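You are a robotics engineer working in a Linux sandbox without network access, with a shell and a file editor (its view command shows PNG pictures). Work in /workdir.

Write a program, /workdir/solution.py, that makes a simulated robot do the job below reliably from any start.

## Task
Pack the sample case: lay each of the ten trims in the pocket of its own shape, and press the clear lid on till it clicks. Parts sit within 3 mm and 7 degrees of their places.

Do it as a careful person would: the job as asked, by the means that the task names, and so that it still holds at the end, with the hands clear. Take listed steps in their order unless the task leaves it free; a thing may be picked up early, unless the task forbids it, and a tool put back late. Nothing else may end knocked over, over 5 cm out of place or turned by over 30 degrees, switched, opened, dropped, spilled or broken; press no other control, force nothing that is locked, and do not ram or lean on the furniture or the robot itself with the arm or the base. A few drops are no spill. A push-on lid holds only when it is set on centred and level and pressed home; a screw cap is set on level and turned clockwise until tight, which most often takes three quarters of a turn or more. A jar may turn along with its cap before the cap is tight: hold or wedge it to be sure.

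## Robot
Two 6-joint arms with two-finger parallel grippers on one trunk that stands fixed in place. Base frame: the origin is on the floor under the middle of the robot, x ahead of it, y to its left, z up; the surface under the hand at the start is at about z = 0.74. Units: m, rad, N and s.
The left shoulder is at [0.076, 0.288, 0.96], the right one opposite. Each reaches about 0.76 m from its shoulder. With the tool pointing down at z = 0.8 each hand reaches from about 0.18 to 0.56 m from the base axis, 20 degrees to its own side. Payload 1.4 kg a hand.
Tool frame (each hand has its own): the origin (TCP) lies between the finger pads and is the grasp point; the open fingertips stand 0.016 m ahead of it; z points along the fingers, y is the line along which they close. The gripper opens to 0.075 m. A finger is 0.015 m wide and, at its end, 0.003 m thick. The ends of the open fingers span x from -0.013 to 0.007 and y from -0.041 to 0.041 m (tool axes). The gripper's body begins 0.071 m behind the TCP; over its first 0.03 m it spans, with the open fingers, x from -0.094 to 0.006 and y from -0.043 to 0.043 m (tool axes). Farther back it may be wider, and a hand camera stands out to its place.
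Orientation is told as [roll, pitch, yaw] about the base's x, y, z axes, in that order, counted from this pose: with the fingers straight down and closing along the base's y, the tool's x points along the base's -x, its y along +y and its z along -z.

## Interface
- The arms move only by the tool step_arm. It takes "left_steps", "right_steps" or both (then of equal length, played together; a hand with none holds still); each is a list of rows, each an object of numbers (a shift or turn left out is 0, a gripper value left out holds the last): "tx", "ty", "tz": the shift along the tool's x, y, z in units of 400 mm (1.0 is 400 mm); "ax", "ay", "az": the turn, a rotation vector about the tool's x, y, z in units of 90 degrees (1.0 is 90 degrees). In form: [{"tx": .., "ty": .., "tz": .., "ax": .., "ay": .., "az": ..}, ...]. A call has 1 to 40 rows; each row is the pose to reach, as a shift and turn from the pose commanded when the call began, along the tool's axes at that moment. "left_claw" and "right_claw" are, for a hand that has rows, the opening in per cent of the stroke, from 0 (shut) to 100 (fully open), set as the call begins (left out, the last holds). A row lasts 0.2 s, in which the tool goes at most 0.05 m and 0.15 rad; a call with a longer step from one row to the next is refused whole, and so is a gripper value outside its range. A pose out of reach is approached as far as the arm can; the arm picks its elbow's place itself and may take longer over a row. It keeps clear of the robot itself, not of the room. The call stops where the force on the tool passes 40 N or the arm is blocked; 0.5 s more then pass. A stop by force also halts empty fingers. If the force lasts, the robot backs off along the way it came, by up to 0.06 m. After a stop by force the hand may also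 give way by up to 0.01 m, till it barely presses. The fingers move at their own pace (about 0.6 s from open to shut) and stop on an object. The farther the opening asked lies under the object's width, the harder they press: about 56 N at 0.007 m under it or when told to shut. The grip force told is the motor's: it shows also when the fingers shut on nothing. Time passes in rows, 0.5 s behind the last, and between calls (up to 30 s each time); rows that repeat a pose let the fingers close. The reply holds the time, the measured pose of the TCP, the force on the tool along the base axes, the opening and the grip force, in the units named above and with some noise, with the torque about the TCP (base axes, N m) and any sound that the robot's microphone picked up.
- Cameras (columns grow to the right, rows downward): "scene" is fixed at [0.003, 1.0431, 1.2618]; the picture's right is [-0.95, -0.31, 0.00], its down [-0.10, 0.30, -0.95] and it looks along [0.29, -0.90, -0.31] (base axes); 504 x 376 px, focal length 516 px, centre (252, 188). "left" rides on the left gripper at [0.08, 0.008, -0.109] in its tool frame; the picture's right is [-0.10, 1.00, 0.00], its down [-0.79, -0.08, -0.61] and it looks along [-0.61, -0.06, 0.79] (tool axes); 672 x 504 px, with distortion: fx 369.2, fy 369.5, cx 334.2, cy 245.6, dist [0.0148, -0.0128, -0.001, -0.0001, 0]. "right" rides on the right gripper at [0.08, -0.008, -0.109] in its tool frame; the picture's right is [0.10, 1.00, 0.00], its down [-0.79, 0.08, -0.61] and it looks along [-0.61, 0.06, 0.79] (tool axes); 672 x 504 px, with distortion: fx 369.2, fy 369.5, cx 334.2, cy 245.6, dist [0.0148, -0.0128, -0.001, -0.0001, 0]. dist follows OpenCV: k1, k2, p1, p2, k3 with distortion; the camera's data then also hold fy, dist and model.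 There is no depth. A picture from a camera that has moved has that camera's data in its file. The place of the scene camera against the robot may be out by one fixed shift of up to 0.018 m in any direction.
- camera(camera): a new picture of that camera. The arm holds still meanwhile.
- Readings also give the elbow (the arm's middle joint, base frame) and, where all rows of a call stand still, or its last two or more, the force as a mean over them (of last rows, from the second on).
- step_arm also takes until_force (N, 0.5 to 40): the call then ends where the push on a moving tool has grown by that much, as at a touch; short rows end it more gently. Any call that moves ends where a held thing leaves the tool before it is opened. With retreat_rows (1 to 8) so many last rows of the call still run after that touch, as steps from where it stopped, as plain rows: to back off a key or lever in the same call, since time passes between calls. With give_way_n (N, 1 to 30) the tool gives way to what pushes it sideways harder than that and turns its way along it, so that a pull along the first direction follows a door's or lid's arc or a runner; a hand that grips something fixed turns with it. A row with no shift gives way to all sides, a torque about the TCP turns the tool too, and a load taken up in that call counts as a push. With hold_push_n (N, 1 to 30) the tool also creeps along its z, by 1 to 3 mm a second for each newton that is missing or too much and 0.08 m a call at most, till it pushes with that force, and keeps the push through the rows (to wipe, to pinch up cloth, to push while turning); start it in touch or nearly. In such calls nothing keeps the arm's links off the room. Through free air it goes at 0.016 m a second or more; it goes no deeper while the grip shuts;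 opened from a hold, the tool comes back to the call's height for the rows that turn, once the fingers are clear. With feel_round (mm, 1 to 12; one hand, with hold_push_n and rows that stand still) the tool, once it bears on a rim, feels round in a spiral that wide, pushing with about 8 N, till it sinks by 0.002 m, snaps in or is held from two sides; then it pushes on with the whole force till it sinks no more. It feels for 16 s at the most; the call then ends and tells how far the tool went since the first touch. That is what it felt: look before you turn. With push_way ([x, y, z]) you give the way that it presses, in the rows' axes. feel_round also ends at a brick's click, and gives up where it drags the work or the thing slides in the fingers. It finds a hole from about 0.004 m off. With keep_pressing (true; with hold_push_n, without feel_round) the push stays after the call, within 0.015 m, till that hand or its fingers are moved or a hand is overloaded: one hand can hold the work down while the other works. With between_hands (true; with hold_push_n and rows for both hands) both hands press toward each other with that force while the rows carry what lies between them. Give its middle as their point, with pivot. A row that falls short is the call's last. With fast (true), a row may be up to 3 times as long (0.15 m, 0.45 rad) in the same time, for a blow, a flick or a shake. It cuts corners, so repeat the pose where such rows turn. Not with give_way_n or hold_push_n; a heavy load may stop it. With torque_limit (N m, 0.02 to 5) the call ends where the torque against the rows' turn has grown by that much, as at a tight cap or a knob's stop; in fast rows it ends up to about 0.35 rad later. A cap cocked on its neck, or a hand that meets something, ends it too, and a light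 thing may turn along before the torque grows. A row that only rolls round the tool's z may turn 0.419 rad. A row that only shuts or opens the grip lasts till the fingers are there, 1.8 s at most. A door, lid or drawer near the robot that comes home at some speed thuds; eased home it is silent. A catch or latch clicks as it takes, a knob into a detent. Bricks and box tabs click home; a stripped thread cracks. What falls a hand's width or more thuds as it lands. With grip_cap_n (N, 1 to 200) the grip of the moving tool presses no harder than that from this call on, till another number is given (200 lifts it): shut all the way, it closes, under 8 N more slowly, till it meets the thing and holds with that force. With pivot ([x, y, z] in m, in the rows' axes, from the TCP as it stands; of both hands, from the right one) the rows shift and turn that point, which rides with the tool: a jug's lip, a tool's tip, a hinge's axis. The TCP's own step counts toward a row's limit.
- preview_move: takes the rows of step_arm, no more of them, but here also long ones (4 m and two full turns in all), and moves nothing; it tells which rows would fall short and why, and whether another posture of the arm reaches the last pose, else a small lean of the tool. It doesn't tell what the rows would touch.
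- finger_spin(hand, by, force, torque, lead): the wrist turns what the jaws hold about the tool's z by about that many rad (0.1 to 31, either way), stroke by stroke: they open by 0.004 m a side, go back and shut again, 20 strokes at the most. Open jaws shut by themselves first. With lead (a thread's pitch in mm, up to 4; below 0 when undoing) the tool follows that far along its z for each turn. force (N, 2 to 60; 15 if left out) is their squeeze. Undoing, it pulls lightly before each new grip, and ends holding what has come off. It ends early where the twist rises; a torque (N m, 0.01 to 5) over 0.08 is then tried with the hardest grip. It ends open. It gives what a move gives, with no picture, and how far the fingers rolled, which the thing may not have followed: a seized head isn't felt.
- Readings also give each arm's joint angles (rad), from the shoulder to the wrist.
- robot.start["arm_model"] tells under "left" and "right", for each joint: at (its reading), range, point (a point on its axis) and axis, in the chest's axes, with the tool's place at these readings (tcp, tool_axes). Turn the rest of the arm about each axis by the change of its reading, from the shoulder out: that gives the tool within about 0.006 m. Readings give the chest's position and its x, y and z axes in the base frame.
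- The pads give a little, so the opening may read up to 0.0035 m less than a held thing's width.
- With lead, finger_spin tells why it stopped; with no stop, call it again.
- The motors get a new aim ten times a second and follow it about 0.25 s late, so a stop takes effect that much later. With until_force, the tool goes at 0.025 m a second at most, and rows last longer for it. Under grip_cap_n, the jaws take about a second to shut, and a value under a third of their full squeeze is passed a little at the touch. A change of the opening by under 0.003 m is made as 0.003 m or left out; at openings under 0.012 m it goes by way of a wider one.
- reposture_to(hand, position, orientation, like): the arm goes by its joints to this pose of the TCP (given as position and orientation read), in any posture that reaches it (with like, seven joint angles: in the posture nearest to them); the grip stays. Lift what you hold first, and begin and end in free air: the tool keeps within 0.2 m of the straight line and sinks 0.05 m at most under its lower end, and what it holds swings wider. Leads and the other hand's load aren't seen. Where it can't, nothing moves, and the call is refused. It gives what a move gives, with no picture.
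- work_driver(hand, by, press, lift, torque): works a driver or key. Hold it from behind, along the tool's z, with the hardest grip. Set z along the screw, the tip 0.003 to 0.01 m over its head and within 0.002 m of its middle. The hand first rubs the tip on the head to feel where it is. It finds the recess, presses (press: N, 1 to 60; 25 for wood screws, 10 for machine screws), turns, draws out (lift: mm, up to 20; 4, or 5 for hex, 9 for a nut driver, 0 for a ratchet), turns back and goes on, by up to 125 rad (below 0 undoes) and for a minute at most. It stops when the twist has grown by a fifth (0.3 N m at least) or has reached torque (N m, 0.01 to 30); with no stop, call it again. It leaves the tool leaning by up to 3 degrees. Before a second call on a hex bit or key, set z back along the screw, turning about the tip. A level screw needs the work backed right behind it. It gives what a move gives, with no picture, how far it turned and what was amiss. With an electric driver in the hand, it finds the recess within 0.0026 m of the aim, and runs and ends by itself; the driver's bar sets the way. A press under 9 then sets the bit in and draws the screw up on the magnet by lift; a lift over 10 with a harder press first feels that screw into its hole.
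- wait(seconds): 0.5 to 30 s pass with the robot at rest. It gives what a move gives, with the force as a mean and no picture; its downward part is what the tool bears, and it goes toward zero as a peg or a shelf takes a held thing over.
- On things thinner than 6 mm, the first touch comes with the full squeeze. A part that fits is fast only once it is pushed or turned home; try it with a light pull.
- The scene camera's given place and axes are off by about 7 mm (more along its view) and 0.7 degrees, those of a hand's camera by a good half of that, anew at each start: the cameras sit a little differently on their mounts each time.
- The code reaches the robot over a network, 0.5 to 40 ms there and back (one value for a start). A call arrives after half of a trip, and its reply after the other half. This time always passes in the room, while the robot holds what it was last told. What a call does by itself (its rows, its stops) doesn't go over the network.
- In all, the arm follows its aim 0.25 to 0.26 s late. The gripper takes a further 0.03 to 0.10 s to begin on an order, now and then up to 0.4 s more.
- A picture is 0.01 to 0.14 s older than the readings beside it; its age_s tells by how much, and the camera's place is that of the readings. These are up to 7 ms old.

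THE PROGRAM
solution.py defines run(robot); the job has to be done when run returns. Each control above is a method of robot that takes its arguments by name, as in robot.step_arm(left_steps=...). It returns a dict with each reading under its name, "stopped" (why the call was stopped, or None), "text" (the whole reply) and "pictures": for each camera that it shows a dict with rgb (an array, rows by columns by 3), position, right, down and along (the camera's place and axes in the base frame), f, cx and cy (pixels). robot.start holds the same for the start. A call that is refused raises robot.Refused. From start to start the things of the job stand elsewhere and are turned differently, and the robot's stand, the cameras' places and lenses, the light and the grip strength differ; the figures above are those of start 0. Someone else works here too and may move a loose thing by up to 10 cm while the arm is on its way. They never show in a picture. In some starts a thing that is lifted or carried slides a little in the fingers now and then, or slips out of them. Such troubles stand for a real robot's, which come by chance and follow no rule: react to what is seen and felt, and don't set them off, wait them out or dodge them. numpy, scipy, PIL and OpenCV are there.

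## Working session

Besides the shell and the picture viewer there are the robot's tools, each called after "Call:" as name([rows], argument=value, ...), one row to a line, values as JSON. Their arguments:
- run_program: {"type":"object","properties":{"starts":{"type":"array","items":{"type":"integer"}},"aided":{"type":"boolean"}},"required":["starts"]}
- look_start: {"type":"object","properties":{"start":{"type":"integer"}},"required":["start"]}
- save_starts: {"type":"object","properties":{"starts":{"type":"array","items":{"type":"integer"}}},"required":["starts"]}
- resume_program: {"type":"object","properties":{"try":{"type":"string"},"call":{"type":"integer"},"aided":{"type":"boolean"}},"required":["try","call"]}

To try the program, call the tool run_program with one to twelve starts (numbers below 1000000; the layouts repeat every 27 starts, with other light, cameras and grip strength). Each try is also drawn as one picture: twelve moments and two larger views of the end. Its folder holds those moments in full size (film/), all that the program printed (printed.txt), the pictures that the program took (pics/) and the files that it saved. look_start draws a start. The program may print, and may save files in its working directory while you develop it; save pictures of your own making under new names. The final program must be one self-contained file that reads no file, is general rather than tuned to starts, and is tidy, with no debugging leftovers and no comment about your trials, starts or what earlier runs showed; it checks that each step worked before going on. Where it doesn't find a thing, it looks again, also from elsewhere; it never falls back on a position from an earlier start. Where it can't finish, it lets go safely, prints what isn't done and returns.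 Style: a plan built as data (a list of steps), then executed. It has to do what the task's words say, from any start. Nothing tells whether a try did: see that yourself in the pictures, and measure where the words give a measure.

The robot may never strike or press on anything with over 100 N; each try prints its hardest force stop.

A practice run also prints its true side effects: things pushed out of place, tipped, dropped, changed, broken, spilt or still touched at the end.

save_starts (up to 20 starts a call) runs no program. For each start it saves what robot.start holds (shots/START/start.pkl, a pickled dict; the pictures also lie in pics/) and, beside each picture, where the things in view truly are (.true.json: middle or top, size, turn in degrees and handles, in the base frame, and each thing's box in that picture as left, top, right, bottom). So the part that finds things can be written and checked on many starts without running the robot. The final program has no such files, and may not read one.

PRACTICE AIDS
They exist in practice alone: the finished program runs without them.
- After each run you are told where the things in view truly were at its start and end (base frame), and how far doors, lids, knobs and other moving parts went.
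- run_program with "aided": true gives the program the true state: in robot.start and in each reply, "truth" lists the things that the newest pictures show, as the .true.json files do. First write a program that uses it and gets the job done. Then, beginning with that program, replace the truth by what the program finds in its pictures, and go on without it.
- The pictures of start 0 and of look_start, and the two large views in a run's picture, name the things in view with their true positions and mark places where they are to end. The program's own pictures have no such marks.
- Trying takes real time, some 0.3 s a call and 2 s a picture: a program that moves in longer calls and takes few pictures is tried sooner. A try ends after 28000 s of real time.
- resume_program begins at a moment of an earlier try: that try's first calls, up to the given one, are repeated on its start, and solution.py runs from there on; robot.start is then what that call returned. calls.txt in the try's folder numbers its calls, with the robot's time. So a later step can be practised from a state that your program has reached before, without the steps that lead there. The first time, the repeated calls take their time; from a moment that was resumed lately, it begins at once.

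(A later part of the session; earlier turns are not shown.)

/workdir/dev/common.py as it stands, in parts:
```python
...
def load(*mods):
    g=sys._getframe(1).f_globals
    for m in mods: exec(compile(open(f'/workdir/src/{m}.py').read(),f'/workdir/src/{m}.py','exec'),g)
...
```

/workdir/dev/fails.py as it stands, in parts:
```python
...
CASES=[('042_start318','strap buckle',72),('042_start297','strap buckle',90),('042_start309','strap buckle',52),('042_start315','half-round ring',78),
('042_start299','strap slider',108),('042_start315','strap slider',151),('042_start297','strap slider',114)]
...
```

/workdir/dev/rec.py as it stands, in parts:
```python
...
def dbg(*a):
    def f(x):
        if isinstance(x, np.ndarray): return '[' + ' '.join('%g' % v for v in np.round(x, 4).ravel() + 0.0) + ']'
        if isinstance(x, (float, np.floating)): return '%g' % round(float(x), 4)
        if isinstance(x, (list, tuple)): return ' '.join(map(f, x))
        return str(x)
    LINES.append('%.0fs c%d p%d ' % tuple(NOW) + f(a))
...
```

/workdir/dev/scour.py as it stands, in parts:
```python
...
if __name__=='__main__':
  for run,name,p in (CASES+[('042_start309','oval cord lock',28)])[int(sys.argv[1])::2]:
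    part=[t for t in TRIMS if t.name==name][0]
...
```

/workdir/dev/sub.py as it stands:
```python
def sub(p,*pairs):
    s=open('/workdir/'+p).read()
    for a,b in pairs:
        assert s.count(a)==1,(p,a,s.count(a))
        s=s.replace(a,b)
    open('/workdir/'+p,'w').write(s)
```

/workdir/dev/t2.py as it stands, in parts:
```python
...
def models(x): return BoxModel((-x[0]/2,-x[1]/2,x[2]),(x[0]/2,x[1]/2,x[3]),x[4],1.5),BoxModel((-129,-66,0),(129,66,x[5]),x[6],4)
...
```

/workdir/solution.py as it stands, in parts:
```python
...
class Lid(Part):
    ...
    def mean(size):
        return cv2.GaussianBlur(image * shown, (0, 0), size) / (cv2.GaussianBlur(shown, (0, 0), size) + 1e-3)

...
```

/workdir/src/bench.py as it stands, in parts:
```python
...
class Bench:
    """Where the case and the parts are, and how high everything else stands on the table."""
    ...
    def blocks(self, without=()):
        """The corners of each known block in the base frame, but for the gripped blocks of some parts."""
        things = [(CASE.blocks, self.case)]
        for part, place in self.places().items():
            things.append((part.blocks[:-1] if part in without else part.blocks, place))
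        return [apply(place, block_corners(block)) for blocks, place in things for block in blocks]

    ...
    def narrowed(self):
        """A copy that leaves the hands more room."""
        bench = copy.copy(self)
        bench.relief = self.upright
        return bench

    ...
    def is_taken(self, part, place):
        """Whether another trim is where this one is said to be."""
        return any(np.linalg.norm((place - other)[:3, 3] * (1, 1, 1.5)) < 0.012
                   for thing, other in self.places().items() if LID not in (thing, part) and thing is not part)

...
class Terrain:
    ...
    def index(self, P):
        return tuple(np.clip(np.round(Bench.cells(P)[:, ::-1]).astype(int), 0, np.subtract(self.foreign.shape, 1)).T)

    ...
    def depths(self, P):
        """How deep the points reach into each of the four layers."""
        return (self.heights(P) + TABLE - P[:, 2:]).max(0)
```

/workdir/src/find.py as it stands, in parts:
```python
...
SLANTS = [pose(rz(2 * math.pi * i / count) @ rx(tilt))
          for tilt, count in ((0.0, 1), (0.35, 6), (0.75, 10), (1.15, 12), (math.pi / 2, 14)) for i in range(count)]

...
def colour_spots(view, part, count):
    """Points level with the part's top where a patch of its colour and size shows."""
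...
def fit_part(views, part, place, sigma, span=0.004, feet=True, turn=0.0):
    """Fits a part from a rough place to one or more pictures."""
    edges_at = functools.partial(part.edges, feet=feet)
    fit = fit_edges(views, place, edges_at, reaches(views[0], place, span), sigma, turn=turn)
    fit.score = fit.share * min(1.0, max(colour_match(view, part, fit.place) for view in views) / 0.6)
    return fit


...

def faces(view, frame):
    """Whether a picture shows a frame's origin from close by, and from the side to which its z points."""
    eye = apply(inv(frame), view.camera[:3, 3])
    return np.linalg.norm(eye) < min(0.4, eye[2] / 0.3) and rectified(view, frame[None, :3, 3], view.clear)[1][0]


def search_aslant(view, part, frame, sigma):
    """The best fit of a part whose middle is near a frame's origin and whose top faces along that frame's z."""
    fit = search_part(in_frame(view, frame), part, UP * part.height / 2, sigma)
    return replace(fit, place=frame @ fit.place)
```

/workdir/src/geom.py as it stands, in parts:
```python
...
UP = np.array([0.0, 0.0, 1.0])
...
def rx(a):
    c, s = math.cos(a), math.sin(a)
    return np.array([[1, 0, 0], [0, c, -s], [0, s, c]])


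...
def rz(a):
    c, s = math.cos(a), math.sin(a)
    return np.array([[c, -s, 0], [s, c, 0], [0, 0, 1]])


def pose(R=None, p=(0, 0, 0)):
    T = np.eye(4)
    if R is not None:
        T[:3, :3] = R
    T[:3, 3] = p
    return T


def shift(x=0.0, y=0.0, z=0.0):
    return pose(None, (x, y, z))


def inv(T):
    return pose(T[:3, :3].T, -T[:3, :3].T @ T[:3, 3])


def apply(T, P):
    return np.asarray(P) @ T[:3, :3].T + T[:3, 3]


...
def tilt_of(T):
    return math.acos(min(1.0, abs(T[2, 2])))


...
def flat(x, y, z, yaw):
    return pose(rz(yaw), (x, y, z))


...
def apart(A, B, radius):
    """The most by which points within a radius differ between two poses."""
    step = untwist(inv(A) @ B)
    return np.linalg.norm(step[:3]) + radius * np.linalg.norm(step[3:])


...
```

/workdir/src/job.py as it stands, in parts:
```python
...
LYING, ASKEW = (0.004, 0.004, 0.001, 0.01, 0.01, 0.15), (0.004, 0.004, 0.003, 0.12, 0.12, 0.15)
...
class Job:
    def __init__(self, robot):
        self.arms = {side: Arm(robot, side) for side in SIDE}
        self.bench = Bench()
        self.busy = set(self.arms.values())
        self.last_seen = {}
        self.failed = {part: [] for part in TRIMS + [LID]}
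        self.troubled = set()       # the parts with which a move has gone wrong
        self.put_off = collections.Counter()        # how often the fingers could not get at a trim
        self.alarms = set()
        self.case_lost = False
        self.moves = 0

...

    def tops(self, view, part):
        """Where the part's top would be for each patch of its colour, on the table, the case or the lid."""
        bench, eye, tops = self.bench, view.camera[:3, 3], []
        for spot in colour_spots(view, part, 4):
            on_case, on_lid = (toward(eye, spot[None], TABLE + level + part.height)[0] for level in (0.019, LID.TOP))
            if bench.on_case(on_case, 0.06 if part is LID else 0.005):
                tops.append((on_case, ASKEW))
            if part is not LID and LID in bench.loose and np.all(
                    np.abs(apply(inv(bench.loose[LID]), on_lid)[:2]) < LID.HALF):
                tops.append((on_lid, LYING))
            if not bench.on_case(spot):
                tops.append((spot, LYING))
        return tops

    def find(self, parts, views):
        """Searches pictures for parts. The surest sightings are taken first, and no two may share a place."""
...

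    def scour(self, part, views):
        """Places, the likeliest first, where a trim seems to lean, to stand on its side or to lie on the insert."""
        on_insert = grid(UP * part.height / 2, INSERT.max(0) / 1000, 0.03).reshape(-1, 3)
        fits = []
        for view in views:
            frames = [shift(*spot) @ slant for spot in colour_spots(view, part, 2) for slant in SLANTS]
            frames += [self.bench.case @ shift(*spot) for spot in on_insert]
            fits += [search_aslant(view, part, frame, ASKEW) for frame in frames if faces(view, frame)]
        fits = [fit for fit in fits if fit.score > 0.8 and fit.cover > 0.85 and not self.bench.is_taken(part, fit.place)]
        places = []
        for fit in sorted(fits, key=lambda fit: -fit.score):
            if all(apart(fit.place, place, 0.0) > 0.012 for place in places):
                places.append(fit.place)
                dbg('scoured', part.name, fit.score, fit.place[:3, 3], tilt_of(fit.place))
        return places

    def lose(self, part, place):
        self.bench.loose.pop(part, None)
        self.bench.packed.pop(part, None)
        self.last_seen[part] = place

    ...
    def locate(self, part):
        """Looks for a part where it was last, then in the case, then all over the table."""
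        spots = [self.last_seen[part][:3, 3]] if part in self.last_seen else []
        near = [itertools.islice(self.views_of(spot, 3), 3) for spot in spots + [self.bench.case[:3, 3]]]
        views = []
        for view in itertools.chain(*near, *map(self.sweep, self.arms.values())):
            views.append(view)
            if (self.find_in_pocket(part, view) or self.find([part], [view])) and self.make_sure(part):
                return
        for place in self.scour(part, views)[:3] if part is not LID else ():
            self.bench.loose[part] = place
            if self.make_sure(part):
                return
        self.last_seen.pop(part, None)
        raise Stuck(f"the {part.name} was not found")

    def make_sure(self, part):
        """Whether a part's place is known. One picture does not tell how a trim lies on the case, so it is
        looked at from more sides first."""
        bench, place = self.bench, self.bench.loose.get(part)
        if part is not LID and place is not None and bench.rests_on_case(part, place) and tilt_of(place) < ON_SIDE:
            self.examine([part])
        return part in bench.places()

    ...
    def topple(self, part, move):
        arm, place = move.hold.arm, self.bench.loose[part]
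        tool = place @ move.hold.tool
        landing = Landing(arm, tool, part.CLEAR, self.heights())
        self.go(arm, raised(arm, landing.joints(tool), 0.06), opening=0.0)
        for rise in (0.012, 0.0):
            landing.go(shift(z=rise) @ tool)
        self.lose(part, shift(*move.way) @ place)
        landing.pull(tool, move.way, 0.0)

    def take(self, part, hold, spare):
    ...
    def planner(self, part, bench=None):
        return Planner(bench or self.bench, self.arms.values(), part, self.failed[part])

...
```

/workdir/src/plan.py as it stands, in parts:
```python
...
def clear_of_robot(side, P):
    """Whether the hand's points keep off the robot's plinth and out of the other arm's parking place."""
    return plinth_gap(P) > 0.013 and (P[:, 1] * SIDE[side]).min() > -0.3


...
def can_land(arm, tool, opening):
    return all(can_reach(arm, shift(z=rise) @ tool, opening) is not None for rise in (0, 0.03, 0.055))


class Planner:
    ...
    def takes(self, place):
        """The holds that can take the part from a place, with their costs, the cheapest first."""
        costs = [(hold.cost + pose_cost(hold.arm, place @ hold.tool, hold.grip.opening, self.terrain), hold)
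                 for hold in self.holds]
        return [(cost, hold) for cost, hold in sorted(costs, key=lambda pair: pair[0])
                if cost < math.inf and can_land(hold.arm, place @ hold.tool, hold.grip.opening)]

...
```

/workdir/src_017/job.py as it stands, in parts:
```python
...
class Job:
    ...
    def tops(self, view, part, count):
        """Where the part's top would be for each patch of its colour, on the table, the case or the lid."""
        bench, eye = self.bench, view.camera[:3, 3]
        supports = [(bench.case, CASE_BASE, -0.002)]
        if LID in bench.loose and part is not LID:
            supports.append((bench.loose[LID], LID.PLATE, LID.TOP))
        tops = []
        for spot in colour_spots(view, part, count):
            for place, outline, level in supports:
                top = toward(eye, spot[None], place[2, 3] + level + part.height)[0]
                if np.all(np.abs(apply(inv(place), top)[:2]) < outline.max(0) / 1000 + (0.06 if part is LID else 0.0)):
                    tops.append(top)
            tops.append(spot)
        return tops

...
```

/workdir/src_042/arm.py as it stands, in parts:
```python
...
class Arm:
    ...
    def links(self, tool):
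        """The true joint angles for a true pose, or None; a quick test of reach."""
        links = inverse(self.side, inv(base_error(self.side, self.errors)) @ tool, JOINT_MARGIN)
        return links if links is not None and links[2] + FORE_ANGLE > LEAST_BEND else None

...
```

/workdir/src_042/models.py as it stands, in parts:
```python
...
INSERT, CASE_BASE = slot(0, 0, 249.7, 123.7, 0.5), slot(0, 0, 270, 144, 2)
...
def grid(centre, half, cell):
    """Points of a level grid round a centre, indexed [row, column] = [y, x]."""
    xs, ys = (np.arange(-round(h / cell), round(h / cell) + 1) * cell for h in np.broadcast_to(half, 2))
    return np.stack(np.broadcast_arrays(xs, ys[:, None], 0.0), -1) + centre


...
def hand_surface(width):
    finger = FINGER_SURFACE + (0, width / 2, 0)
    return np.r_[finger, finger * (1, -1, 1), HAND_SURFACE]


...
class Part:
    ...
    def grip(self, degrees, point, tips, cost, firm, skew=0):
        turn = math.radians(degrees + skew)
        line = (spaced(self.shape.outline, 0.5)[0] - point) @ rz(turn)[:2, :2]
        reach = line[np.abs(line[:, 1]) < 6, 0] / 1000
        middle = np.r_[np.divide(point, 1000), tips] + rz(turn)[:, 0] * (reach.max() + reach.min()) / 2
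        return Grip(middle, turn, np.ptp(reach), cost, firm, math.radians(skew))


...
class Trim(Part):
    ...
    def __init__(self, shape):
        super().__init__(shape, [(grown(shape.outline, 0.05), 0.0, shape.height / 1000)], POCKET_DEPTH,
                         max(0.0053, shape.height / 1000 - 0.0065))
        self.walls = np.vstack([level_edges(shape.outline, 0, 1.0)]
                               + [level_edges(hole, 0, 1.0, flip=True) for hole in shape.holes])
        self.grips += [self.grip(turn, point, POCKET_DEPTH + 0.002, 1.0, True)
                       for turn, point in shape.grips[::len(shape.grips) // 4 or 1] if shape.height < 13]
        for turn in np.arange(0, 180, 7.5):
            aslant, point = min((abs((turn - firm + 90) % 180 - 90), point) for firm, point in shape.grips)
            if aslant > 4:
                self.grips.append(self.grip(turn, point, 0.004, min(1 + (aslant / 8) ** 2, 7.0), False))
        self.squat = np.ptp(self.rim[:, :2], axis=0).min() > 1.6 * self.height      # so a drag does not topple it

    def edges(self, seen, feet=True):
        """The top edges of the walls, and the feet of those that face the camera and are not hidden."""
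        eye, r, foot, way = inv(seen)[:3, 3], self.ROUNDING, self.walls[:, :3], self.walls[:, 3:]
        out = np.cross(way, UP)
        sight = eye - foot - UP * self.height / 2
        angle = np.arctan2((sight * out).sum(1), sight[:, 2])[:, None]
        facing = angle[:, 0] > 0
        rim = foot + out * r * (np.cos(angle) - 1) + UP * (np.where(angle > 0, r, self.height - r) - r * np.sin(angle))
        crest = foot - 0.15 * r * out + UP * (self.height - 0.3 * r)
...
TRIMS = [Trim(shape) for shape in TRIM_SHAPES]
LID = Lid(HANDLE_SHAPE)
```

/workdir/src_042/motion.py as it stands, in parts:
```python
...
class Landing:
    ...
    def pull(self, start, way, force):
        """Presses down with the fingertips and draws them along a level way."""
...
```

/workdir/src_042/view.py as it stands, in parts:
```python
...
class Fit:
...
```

```bash
cd /workdir && cat > /tmp/p.py <<'E'
from sub import sub
sub('src/models.py',
('''      # so a drag does not topple it
''','''      # so a drag does not topple it

    def stands(self):
        """The poses in which it can stand on its side, with its middle over the origin."""
        turns = [pose(rx(math.pi / 2) @ rz(turn)) @ shift(*-self.centre - UP * self.height / 2)
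                 for turn in np.radians(np.arange(0, 360 / len(self.shape.turns), 3))]
        rises = np.array([-apply(turn, self.rim)[:, 2].min() for turn in turns])
        steady = rises <= np.minimum(np.roll(rises, 1), np.roll(rises, -1))
        return [shift(z=rises[i]) @ turns[i] for i in np.flatnonzero(steady)]
'''))
sub('src/find.py',
('''          for tilt, count in ((0.0, 1), (0.35, 6), (0.75, 10), (1.15, 12), (math.pi / 2, 14)) for i in range(count)]''',
 '''          for tilt, count in ((0.0, 1), (0.35, 6), (0.75, 10), (1.15, 12)) for i in range(count)]'''))
open('src/find.py','a').write('''

def search_standing(view, part, foot):
    """The best fit of a trim that stands on its side near a point. Its faces are in shade, so colour counts little."""
    places = [flat(*foot, yaw) @ stand for stand in part.stands() for yaw in np.radians(range(0, 360, 20))]
    fits = [fit_part([view], part, place, (0.005, 0.005, 0.001, 0.15, 0.15, 0.03), span=0.007)
            for place in places if faces(view, place, 0.1)]
    fits = [replace(fit, score=0.9 * fit.share + 0.1 * fit.score) for fit in fits if tilt_of(fit.place) > 1.48]
    return max(fits, key=lambda fit: fit.score, default=Fit(shift(*foot)))
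''')
sub('src/find.py',
('''def faces(view, frame):
    """Whether a picture shows a frame's origin from close by, and from the side to which its z points."""
    eye = apply(inv(frame), view.camera[:3, 3])
    return np.linalg.norm(eye) < min(0.4, eye[2] / 0.3) and''','''def faces(view, frame, slope):
    """Whether a picture shows a frame's origin from close by, and at least so steeply from the side of its z."""
    eye = apply(inv(frame), view.camera[:3, 3])
    return np.linalg.norm(eye) < min(0.4, eye[2] / slope) and'''))
s=open('src/job.py').read()
a=s.index('    def scour(self, part, views):');b=s.index('    def lose(self, part, place):')
s=s[:a]+'''    def scour(self, part, views):
        """Places, the likeliest first, where a trim seems to lean, to stand on its side or to lie on the insert."""
        bench, fits, places = self.bench, [], []
        on_insert = grid(UP * part.height / 2, INSERT.max(0) / 1000, 0.03).reshape(-1, 3)
        for view in views:
            frames = [shift(*spot) @ slant for spot in colour_spots(view, part, 2) for slant in SLANTS]
            frames += [bench.case @ shift(*spot) for spot in on_insert]
            fits += [search_aslant(view, part, frame, ASKEW) for frame in frames if faces(view, frame, 0.3)]
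            fits += [search_standing(view, part, top - UP * part.height) for top, _ in self.tops(view, part, 2)]
        for fit in sorted(fits, key=lambda fit: -fit.score):
            is_new = all(apart(fit.place, place, 0.0) > 0.012 for place in places)
            if fit.score > 0.8 and fit.cover > 0.85 and is_new and not bench.is_taken(part, fit.place):
                places.append(fit.place)
                dbg('scoured', part.name, fit.score, fit.place[:3, 3], tilt_of(fit.place))
        return places

'''+s[b:]
open('src/job.py','w').write(s)
sub('src/job.py',
('''    def tops(self, view, part):
        """Where the part's top would be for each patch of its colour, on the table, the case or the lid."""''',
'''    def tops(self, view, part, count=4):
        """Where the part's top would be for the best patches of its colour, on the table, the case or the lid."""'''),
('''        for spot in colour_spots(view, part, 4):''','''        for spot in colour_spots(view, part, count):'''),
('''        self.alarms = set()
''','''        self.scoured = collections.Counter()        # how often a trim was not to be seen lying flat
        self.alarms = set()
'''),
('''        for place in self.scour(part, views)[:3] if part is not LID else ():
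            self.bench.loose[part] = place
            if self.make_sure(part):
                return
''','''        self.scoured[part] += 1
        if part is not LID and self.scoured[part] <= 6:
            for place in self.scour(part, views)[:3]:
                self.bench.loose[part] = place
                if self.make_sure(part):
                    return
'''),
('''        self.lose(part, shift(*move.way) @ place)
        landing.pull(tool, move.way, 0.0)''','''        self.lose(part, shift(*move.way) @ place)
        self.failed[part].append(move.hold)     # so that the next push is another
        landing.pull(tool, move.way, 0.0)'''))
sub('dev/scour.py',("(CASES+[('042_start309','oval cord lock',28)])","(CASES+[('042_start309','oval cord lock',28),('045_start351','bell cord end',63),('045_start351','triangle ring',40),('045_start354','triangle ring',82),('045_start369','triangle ring',54),('045_start351','round ring',88),('045_start354','half-round ring',143)])"))
E
PYTHONPATH=$PYTHONPATH:dev python /tmp/p.py && (PYTHONPATH=$PYTHONPATH:dev python dev/scour.py 0 > /tmp/s0 2>&1 & PYTHONPATH=$PYTHONPATH:dev python dev/scour.py 1 > /tmp/s1 2>&1; wait); cat /tmp/s0 /tmp/s1 | sed 's/np.float[0-9]*//g' | cut -c1-200
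```

```text
start318 strap buckle true tilt 16 [(0.93, 15, 1)] 82 s
   move ('left', 0, (0, True), (0.0), None, True)
start309 strap buckle true tilt 160 [(0.93, 21, 3), (0.85, 3, 51)] 104 s
   move ('left', 0, (90, True), (0.4), None, True)
start299 strap slider true tilt 0 [(1.0, 0, 1)] 64 s
   move ('left', 0, (90, True), (0.0), None, True)
start297 strap slider true tilt 90 [] 52 s
start351 bell cord end true tilt 90 [(0.83, 89, 1), (0.83, 90, 8)] 49 s
   move ('left', -12, None, (1.1), array([-0.03 ,  0.002,  0.   ]), False)
start354 triangle ring true tilt 90 [(0.92, 90, 2), (0.81, 88, 3), (0.8, 89, 13)] 56 s
   move ('right', 0, None, (0.8), array([ 0.004, -0.03 ,  0.   ]), False)
start351 round ring true tilt 45 [(0.83, 43, 17)] 11 s
   move None
start297 strap buckle true tilt 20 [(0.92, 19, 2)] 86 s
   move ('left', 10, (0, True), (0.3), None, True)
start315 half-round ring true tilt 90 [(0.96, 90, 4), (0.92, 89, 3)] 82 s
   move ('right', -12, None, (3.2), array([-0.023,  0.02 ,  0.   ]), False)
start315 strap slider true tilt 0 [(1.0, 1, 1)] 49 s
   move ('right', 0, (90, True), (0.0), None, True)
start309 oval cord lock true tilt 92 [] 22 s
start351 triangle ring true tilt 90 [(0.94, 90, 6)] 63 s
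   move ('right', 0, None, (2.5), array([-0.001, -0.03 ,  0.   ]), False)
start369 triangle ring true tilt 90 [(0.98, 90, 4)] 64 s
   move ('right', 0, None, (0.7), array([ 0.006, -0.029,  0.   ]), False)
start354 half-round ring true tilt 49 [(0.98, 48, 5)] 102 s
   move ('left', 46, (0, True), (4.3), None, False)
```

```bash
cd /workdir && grep -E "wedge" runs/045_start363/dbg.txt | cut -c1-130 | head -24; grep -A14 "575s c386 p82 scoured" runs/045_start354/dbg.txt | cut -c1-150
```

```text
118s c91 p26 found wedge cord lock 0.8983 [0.204 0.0286 0.74] -57 0.0009
282s c205 p48 FAILED lay the wedge cord lock in its pocket the wedge cord lock cannot be reached yet
292s c210 p49 found wedge cord lock 0.8816 [0.2044 0.0287 0.7399] -57 0.0011
1053s c734 p136 FAILED lay the wedge cord lock in its pocket the wedge cord lock cannot be reached yet
1134s c774 p143 found wedge cord lock 0.8896 [0.2055 0.0278 0.7399] -57 0.0015
1134s c774 p143 MOVE wedge cord lock left -12 128 loose relay 18.5622
1143s c777 p144   refit wedge cord lock 0.95 0.95 1 [-0.1 -1.3 0 0.3 2 -0.9]
1147s c780 p145   refit wedge cord lock 0.87 0.67 0.88 [0.1 0.2 0 -1.3 1.7 4.3]
1171s c800 p147   refit wedge cord lock 0.96 0.96 1 [0 -0.7 0.1 0.6 1.5 -7.4]
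1171s c800 p147 MOVE wedge cord lock left 0 90 firm direct 0.0054
1174s c803 p148   refit wedge cord lock 0.96 0.96 1 [-0.2 0.7 -0.1 0.3 2.5 3.3]
1179s c806 p149   refit wedge cord lock 0.96 0.96 1 [0.3 0.5 -0.1 0.9 -0.7 0.3]
1194s c818 p149 DROP wedge cord lock 0.9195 [0.3708 0.1044 0.8373]
1196s c820 p149 FAILED lay the wedge cord lock in its pocket the held thing left the tool (test)
1199s c823 p150 found wedge cord lock 0.8468 [0.3698 0.1007 0.7594] -91 0.0106
1213s c832 p153   seated wedge cord lock 3 0.92 0.92 1 [-12.4 9.6 5.5 3.1 -9.6 -15.2] False
1213s c832 p153 MOVE wedge cord lock left -12 90 firm direct 0.1928
1220s c835 p154   refit wedge cord lock 0.97 0.97 1 [-2.4 -1.5 0.9 13.1 -34.4 2.1]
1224s c838 p155   refit wedge cord lock 0.95 0.95 1 [0.5 0.1 -0.4 -26.7 60.2 -10.7]
1245s c860 p159   seated wedge cord lock 1 0.93 0.93 1 [-0.9 0.3 0.9 1.5 -5.7 -1.3] True
1282s c883 p165   seated wedge cord lock 6 0.93 0.93 0.98 [-1.1 0.1 0.3 -0.8 4.4 -0.4] True
575s c386 p82 scoured triangle ring 0.8671 [0.4463 -0.0704 0.7528] 1.5626
575s c386 p82 MOVE triangle ring right 10 drag 1.1605
612s c390 p82   landed [1 0.4 1.3] dq [-1 0 -5 2 2 3] lag [8 21 20 -15 -16 -16]
616s c392 p82   landed [-0.7 -0.3 0.6] dq [0 -3 3 0 1 2] lag [8 24 15 -15 -17 -17]
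641s c410 p85   sync True [0 10 16 -6 0 3]
695s c450 p96   sync True [-1 4 -12 3 0 7]
726s c480 p104 FAILED lay the triangle ring in its pocket the triangle ring was not found
726s c480 p104 MOVE bell cord end left 0 0 firm direct 0.0002
762s c483 p104   sync True [3 7 14 -5 -2 1]
769s c486 p105   refit bell cord end 0.92 0.92 1 [-1.4 -0.7 -0.2 -0.9 0.2 -4.1]
774s c488 p105   landed [-1.7 0.3 0.4] dq [1 -7 12 -4 -2 -2] lag [-6 31 4 -9 -13 13]
774s c489 p106   refit bell cord end 0.96 0.96 1 [-0.2 -0.3 -0.1 1.3 0.6 1.2]
778s c491 p106   landed [0.8 0.2 1.1] dq [1 1 -7 5 -1 1] lag [-7 29 12 -15 -12 12]
779s c493 p106   gripped 0.0179 0.0197 52.4
786s c499 p106 DROP bell cord end 0.8419 [0.4094 0.0351 0.8218]
```

```bash
cd /workdir && grep -n "PLINTH" src/geom.py src/arm.py | head -3; cat > dev/marg.py <<'E'
from anyview import *
part=TRIMS[2]
for run in sys.argv[1:]:
    log,notes=pickle.load(open(f'/workdir/runs/{run}/log.pkl','rb'))
    N=[n for n in notes if n[0]=='bench'][-1][3]
    class R: start=log[0][2]
    job=Job(R);b=job.bench;b.relief,b.upright,b.case=N['relief'],N.get('upright',N['relief']),N['case']
    for s,a in job.arms.items(): a.errors,a.eye,a.white=N['arms'][s]
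    b.loose={p:N['loose'][p.name] for p in TRIMS+[LID]};b.corners=b.blocks();P0=b.loose[part]
    for alone in (0,1):
        if alone: b.loose={part:P0,LID:b.loose[LID]}
        row=[]
        for dx in (-.002,0,.002,.005):
            b.loose[part]=P=shift(dx)@P0;pl=job.planner(part,b.narrowed());t=pl.takes(P)
            row.append((len(t),t and (round(float(t[0][0]),1),t[0][1].arm.side[0],round(math.degrees(t[0][1].lean)),round(math.degrees(t[0][1].grip.turn)))))
        print(run,alone,np.round(P0[:2,3],4),row)
    b.loose[part]=P0;pl=job.planner(part,b.narrowed());why=collections.Counter()
    for h in pl.holds:
        if abs(h.lean)>.7: continue
        T=P0@h.tool;hand=hand_surface(h.grip.opening);Q=apply(T,hand);Q[:,2]-=0.045*np.maximum(-hand[:,2],0);k,u,_,_=pl.terrain.depths(Q)
        why[tuple(n for n,bad in (('links',h.arm.links(T) is None),('known',k>.0005),('unknown',u>.012),('plinth',not clear_of_robot(h.arm.side,Q))) if bad) or ('land',can_land(h.arm,T,h.grip.opening))]+=1
    print([(k,v) for k,v in why.items() if len(k)==1 or k[0]=='land'])
E
ls -d runs/*_start{12,39,66,93,120,147,174,201,228,255,282,309,336,363} 2>/dev/null | tr '\n' ' '; echo; PYTHONPATH=$PYTHONPATH:dev python dev/marg.py 045_start363 042_start309 040_start282 2>&1 | cut -c1-220; grep -h "MOVE wedge" runs/042_start309/dbg.txt runs/040_start282/dbg.txt runs/035_start93/dbg.txt | cut -c1-100
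```

```text
src/geom.py:102:PLINTH = np.array([0.16, 0.86])     # how far ahead and how high the robot's stand reaches
runs/030_start39 runs/031_start39 runs/035_start93 runs/040_start282 runs/042_start309 runs/045_start363 
045_start363 0 [0.204 0.029] [(0, []), (0, []), (3, (13.7, 'r', 41, 128)), (17, (8.5, 'r', -18, 170))]
045_start363 1 [0.204 0.029] [(0, []), (0, []), (3, (13.7, 'r', 41, 128)), (17, (8.5, 'r', -18, 170))]
[(('plinth',), 2), (('unknown',), 58)]
042_start309 0 [0.203 0.028] [(0, []), (2, (15.5, 'l', -12, 128)), (4, (13.1, 'l', -12, 128)), (21, (10.0, 'l', -18, 128))]
042_start309 1 [0.203 0.028] [(0, []), (2, (15.5, 'l', -12, 128)), (4, (13.1, 'l', -12, 128)), (21, (10.0, 'l', -18, 128))]
[(('plinth',), 5), (('unknown',), 52), (('land', True), 2)]
040_start282 0 [0.205 0.027] [(0, []), (4, (13.3, 'l', -18, 128)), (13, (11.9, 'l', -18, 128)), (42, (5.0, 'r', -18, 170))]
040_start282 1 [0.205 0.027] [(0, []), (4, (13.3, 'l', -18, 128)), (13, (11.9, 'l', -18, 128)), (42, (5.0, 'r', -18, 170))]
[(('plinth',), 8), (('unknown',), 58), (('land', True), 4)]
432s c314 p74 MOVE wedge cord lock left -12 128 loose relay 18.6323
478s c345 p78 MOVE wedge cord lock left 0 90 firm direct 0.0162
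520s c377 p84 MOVE wedge cord lock left -12 90 firm direct 0.1921
216s c153 p40 MOVE wedge cord lock left -18 128 loose relay 16.3572
254s c179 p44 MOVE wedge cord lock left 0 90 firm direct 0.0092
208s c147 p38 MOVE wedge cord lock left -18 128 loose relay 16.3721
231s c160 p41 MOVE wedge cord lock left -12 90 firm direct 5.76
```

```bash
cd /workdir && cat > dev/edge.py <<'E'
from anyview import *
ims=[]
for run in ['045_start363','045_start351','045_start357','045_start354','042_start318','040_start275']:
    log,notes=pickle.load(open(f'/workdir/runs/{run}/log.pkl','rb'));N=[n for n in notes if n[0]=='bench'][-1][3]
    U=N['upright'];X=Bench.POINTS[0,:,0];Y=Bench.POINTS[:,0,1]
    sel=(X>.1)&(X<.3);rows=np.abs(Y)<.45
    im=cv2.applyColorMap(np.clip(U[rows][:,sel]/.08*255,0,255).astype(np.uint8),cv2.COLORMAP_JET);im=cv2.resize(im,None,fx=2,fy=2,interpolation=0)
    cv2.line(im,(60,0),(60,999),(255,255,255),1)
    for n,T in N['loose'].items(): cv2.circle(im,(int((T[0,3]-.1)*1000),int((T[1,3]+.45)*1000)),14,(255,255,255),1)
    ims.append(im)
    print(run,[round(float(X[np.argmax(U[np.argmin(abs(Y-y))]==0)]),3) for y in (-.2,-.1,0,.1,.2)])
cv2.imwrite('out/m.png',np.hstack(ims))
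E
PYTHONPATH=$PYTHONPATH:dev python dev/edge.py
```

```text
045_start363 [0.184, 0.184, 0.184, 0.184, 0.184]
045_start351 [0.186, 0.186, 0.184, 0.184, 0.184]
045_start357 [0.184, 0.184, 0.18, 0.18, 0.178]
045_start354 [0.282, 0.28, 0.28, 0.278, 0.282]
042_start318 [0.156, 0.158, 0.156, 0.16, 0.156]
040_start275 [0.176, 0.186, 0.184, 0.184, 0.184]
```

View /workdir/out/m.png

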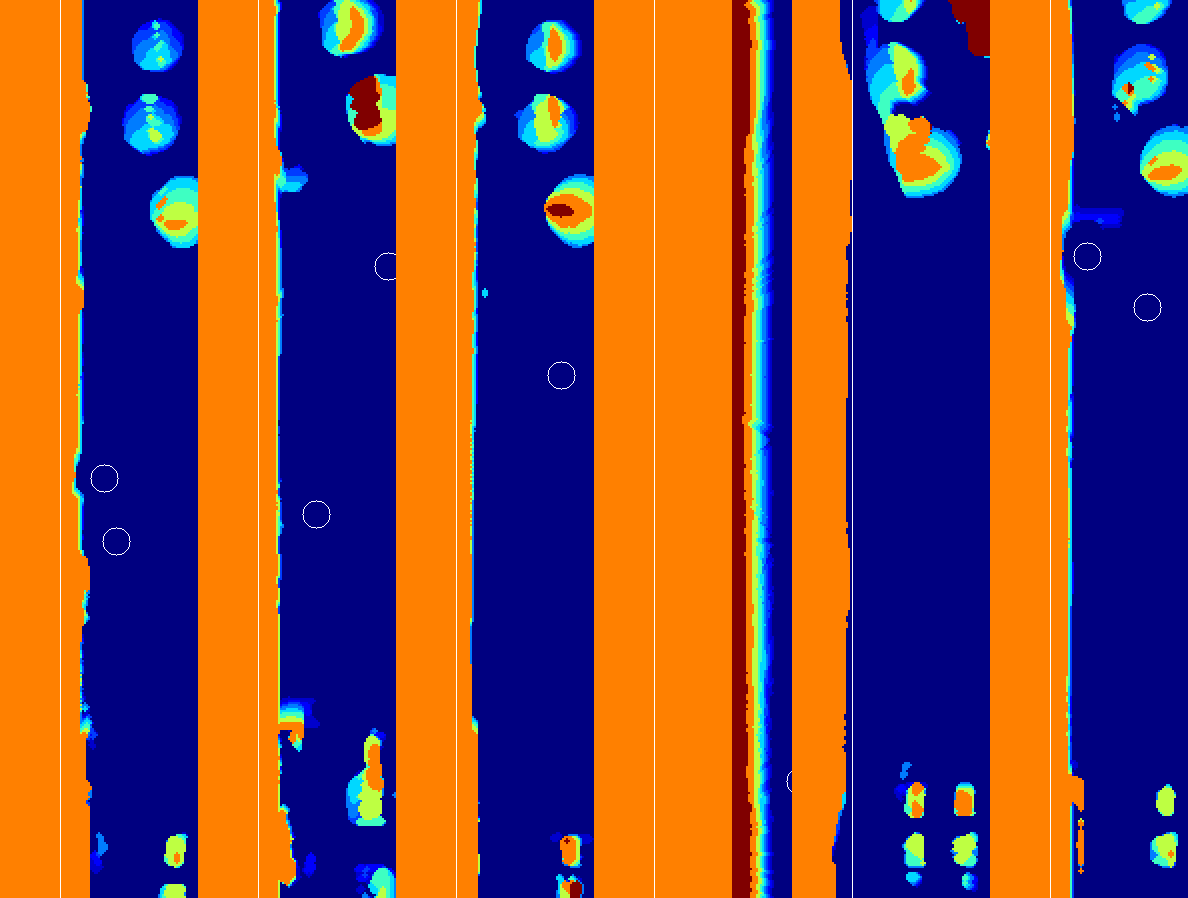

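```bash
cd /workdir && cat > /tmp/p.py <<'E'
from sub import sub
sub('src/bench.py',
('''        """A copy that leaves the hands more room."""
        bench = copy.copy(self)
        bench.relief = self.upright
''','''        """A copy that leaves the hands more room: things count as upright, and the gap before the table as low."""
        bench, ahead = copy.copy(self), np.abs(self.POINTS[:, 0, 1]) < 0.3
        edge = np.argmax(np.mean(self.upright[ahead] == 0, 0) > 0.5)
        bench.relief = self.upright.copy()
        bench.relief[ahead, :edge] = self.LEVELS[1]
'''))
E
PYTHONPATH=$PYTHONPATH:dev python /tmp/p.py; PYTHONPATH=$PYTHONPATH:dev python dev/marg.py 045_start363 042_start309 2>&1 | cut -c1-220
PYTHONPATH=$PYTHONPATH:dev python dev/final.py && python dev/lint.py; cp -r src src_046; cp solution.py out/final_046.py; grep -n "#" solution.py | grep -v -- "-----" | cut -c1-150 | head -50
```

```text
045_start363 0 [0.204 0.029] [(8, (8.6, 'l', -18, 128)), (18, (8.6, 'l', -18, 128)), (28, (8.2, 'l', -24, 128)), (55, (1.8, 'r', -18, 170))]
045_start363 1 [0.204 0.029] [(8, (8.6, 'l', -18, 128)), (18, (8.6, 'l', -18, 128)), (28, (8.2, 'l', -24, 128)), (55, (1.8, 'r', -18, 170))]
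[(('plinth',), 435), (('land', False), 40), (('land', True), 18), (('known',), 4)]
042_start309 0 [0.203 0.028] [(7, (8.6, 'l', -18, 128)), (15, (8.5, 'l', -18, 128)), (24, (8.2, 'l', -24, 128)), (49, (1.9, 'r', -18, 170))]
042_start309 1 [0.203 0.028] [(7, (8.6, 'l', -18, 128)), (15, (8.5, 'l', -18, 128)), (24, (8.2, 'l', -24, 128)), (49, (1.9, 'r', -18, 170))]
[(('plinth',), 454), (('land', False), 39), (('land', True), 15), (('known',), 4)]
final 2392 lines; longest 120
unused local edges feet 660
unused local carve layer 1201
94:# Joint vector: base turn, shoulder, elbow, wrist pitch, wrist swing, roll;
95:# all zero with the upper arm upright, the forearm level and the tool down.
102:PLINTH = np.array([0.16, 0.86])     # how far ahead and how high the robot's stand reaches
169:# Outlines are in millimetres and run anticlockwise.
216:    pocket: tuple       # its place on the insert
218:    tint: tuple         # against the insert's: log brightness, red over green, blue over green
221:    grips: tuple        # direction of the closing line in degrees, and a point on it
222:    turns: tuple = (0,)     # the turns in degrees that leave it the same
223:    alike: tuple = ()       # and those that leave it nearly the same
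376:    share: float = 0.0      # of the visible samples, those that lie on an edge
377:    count: int = 0          # samples that lie on an edge
378:    cover: float = 0.0      # of all samples, those that are visible
379:    closeness: float = 0.0  # like the share, but less for each sample that is a little off
380:    score: float = 0.0      # for parts: edges and colour in one number, up to 1
383:EDGE_NOISE, EDGE_SWELL = 1.8, 0.3       # pixels: of one sample, and by which blur moves all edges outward
433:# Cross-sections of a finger in mm: z, least x, greatest x, thickness.
435:# The line that bounds a finger as its camera sees it: x, thickness, z.
548:HAND_SURFACE = np.vstack([box_surface((-94, -52, -100), (7, 52, -71), 18),       # body
549:                          box_surface((-80, -35, -200), (-8, 35, -100), 30),     # wrist
550:                          box_surface((0, -20, -130), (72, 20, -108), 20),       # bracket
551:                          box_surface((77, -20, -130), (99, 20, -108), 12)])     # camera
561:    middle: np.ndarray      # of the closing line, level with the fingertips, in the part's frame
565:    firm: bool              # whether it keeps the part square in the fingers
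566:    skew: float             # by how much the part will turn as the fingers shut
621:        self.squat = np.ptp(self.rim[:, :2], axis=0).min() > 1.6 * self.height      # so a drag does not topple it
888:# How far friction leaves each joint behind its command, and its link behind its motor.
892:# An arm's errors: six joint offsets, the sag of three joints per N m, and its base's shift and tilt.
961:        self.lags = np.array([-BAND, BAND])     # as learned, for a joint going down and going up
1073:        self.sightings = []     # posture, the case in the tool's frame, index of the case's place
1074:        self.places = []        # x, y and yaw of the case; a new one each time that it has been moved
1147:    BOARD, NEAR = 0.015, POINTS[..., 0] < 0.7       # the thickest board, and where things on one can be told
1149:    # Wood varies most in brightness, less in how deep its colour is, and least in hue.
1154:        self.loose = {}         # part: its place
1155:        self.packed = {}        # part: its place in the case's frame
1156:        self.corners = []       # points known to be on the table
1158:        self.upright = self.relief      # the same, if nothing widens toward its top
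1192:        # Through a clear thing the wood only looks a little greyer.
1285:LEANING, ON_SIDE = 0.2, 0.9     # tilts of a trim
1287:LANE = grid((-0.07, 0, 0), (0.11, 0.06), 0.01).reshape(-1, 3)     # the room that a hand needs round a far trim
1299:    tool: np.ndarray        # in the part's frame
1301:    risky: bool = False     # whether it may topple the part
1572:    GAP, STROKE = 0.014, 0.14       # between the trim and the lid's outline; and the longest pull
1721:# Where the left hand looks from to survey the table: x, y, yaw and lean; the right hand mirrors it.
1724:# How far a thing is expected to be from where it was thought: along and about its x, y and z.
1777:        self.troubled = set()       # the parts with which a move has gone wrong
1778:        self.put_off = collections.Counter()        # how often the fingers could not get at a trim
1779:        self.scoured = collections.Counter()        # how often a trim was not to be seen lying flat
1784:    # ---- moving about
1854:    # ---- looking
2087:    # ---- handling
```

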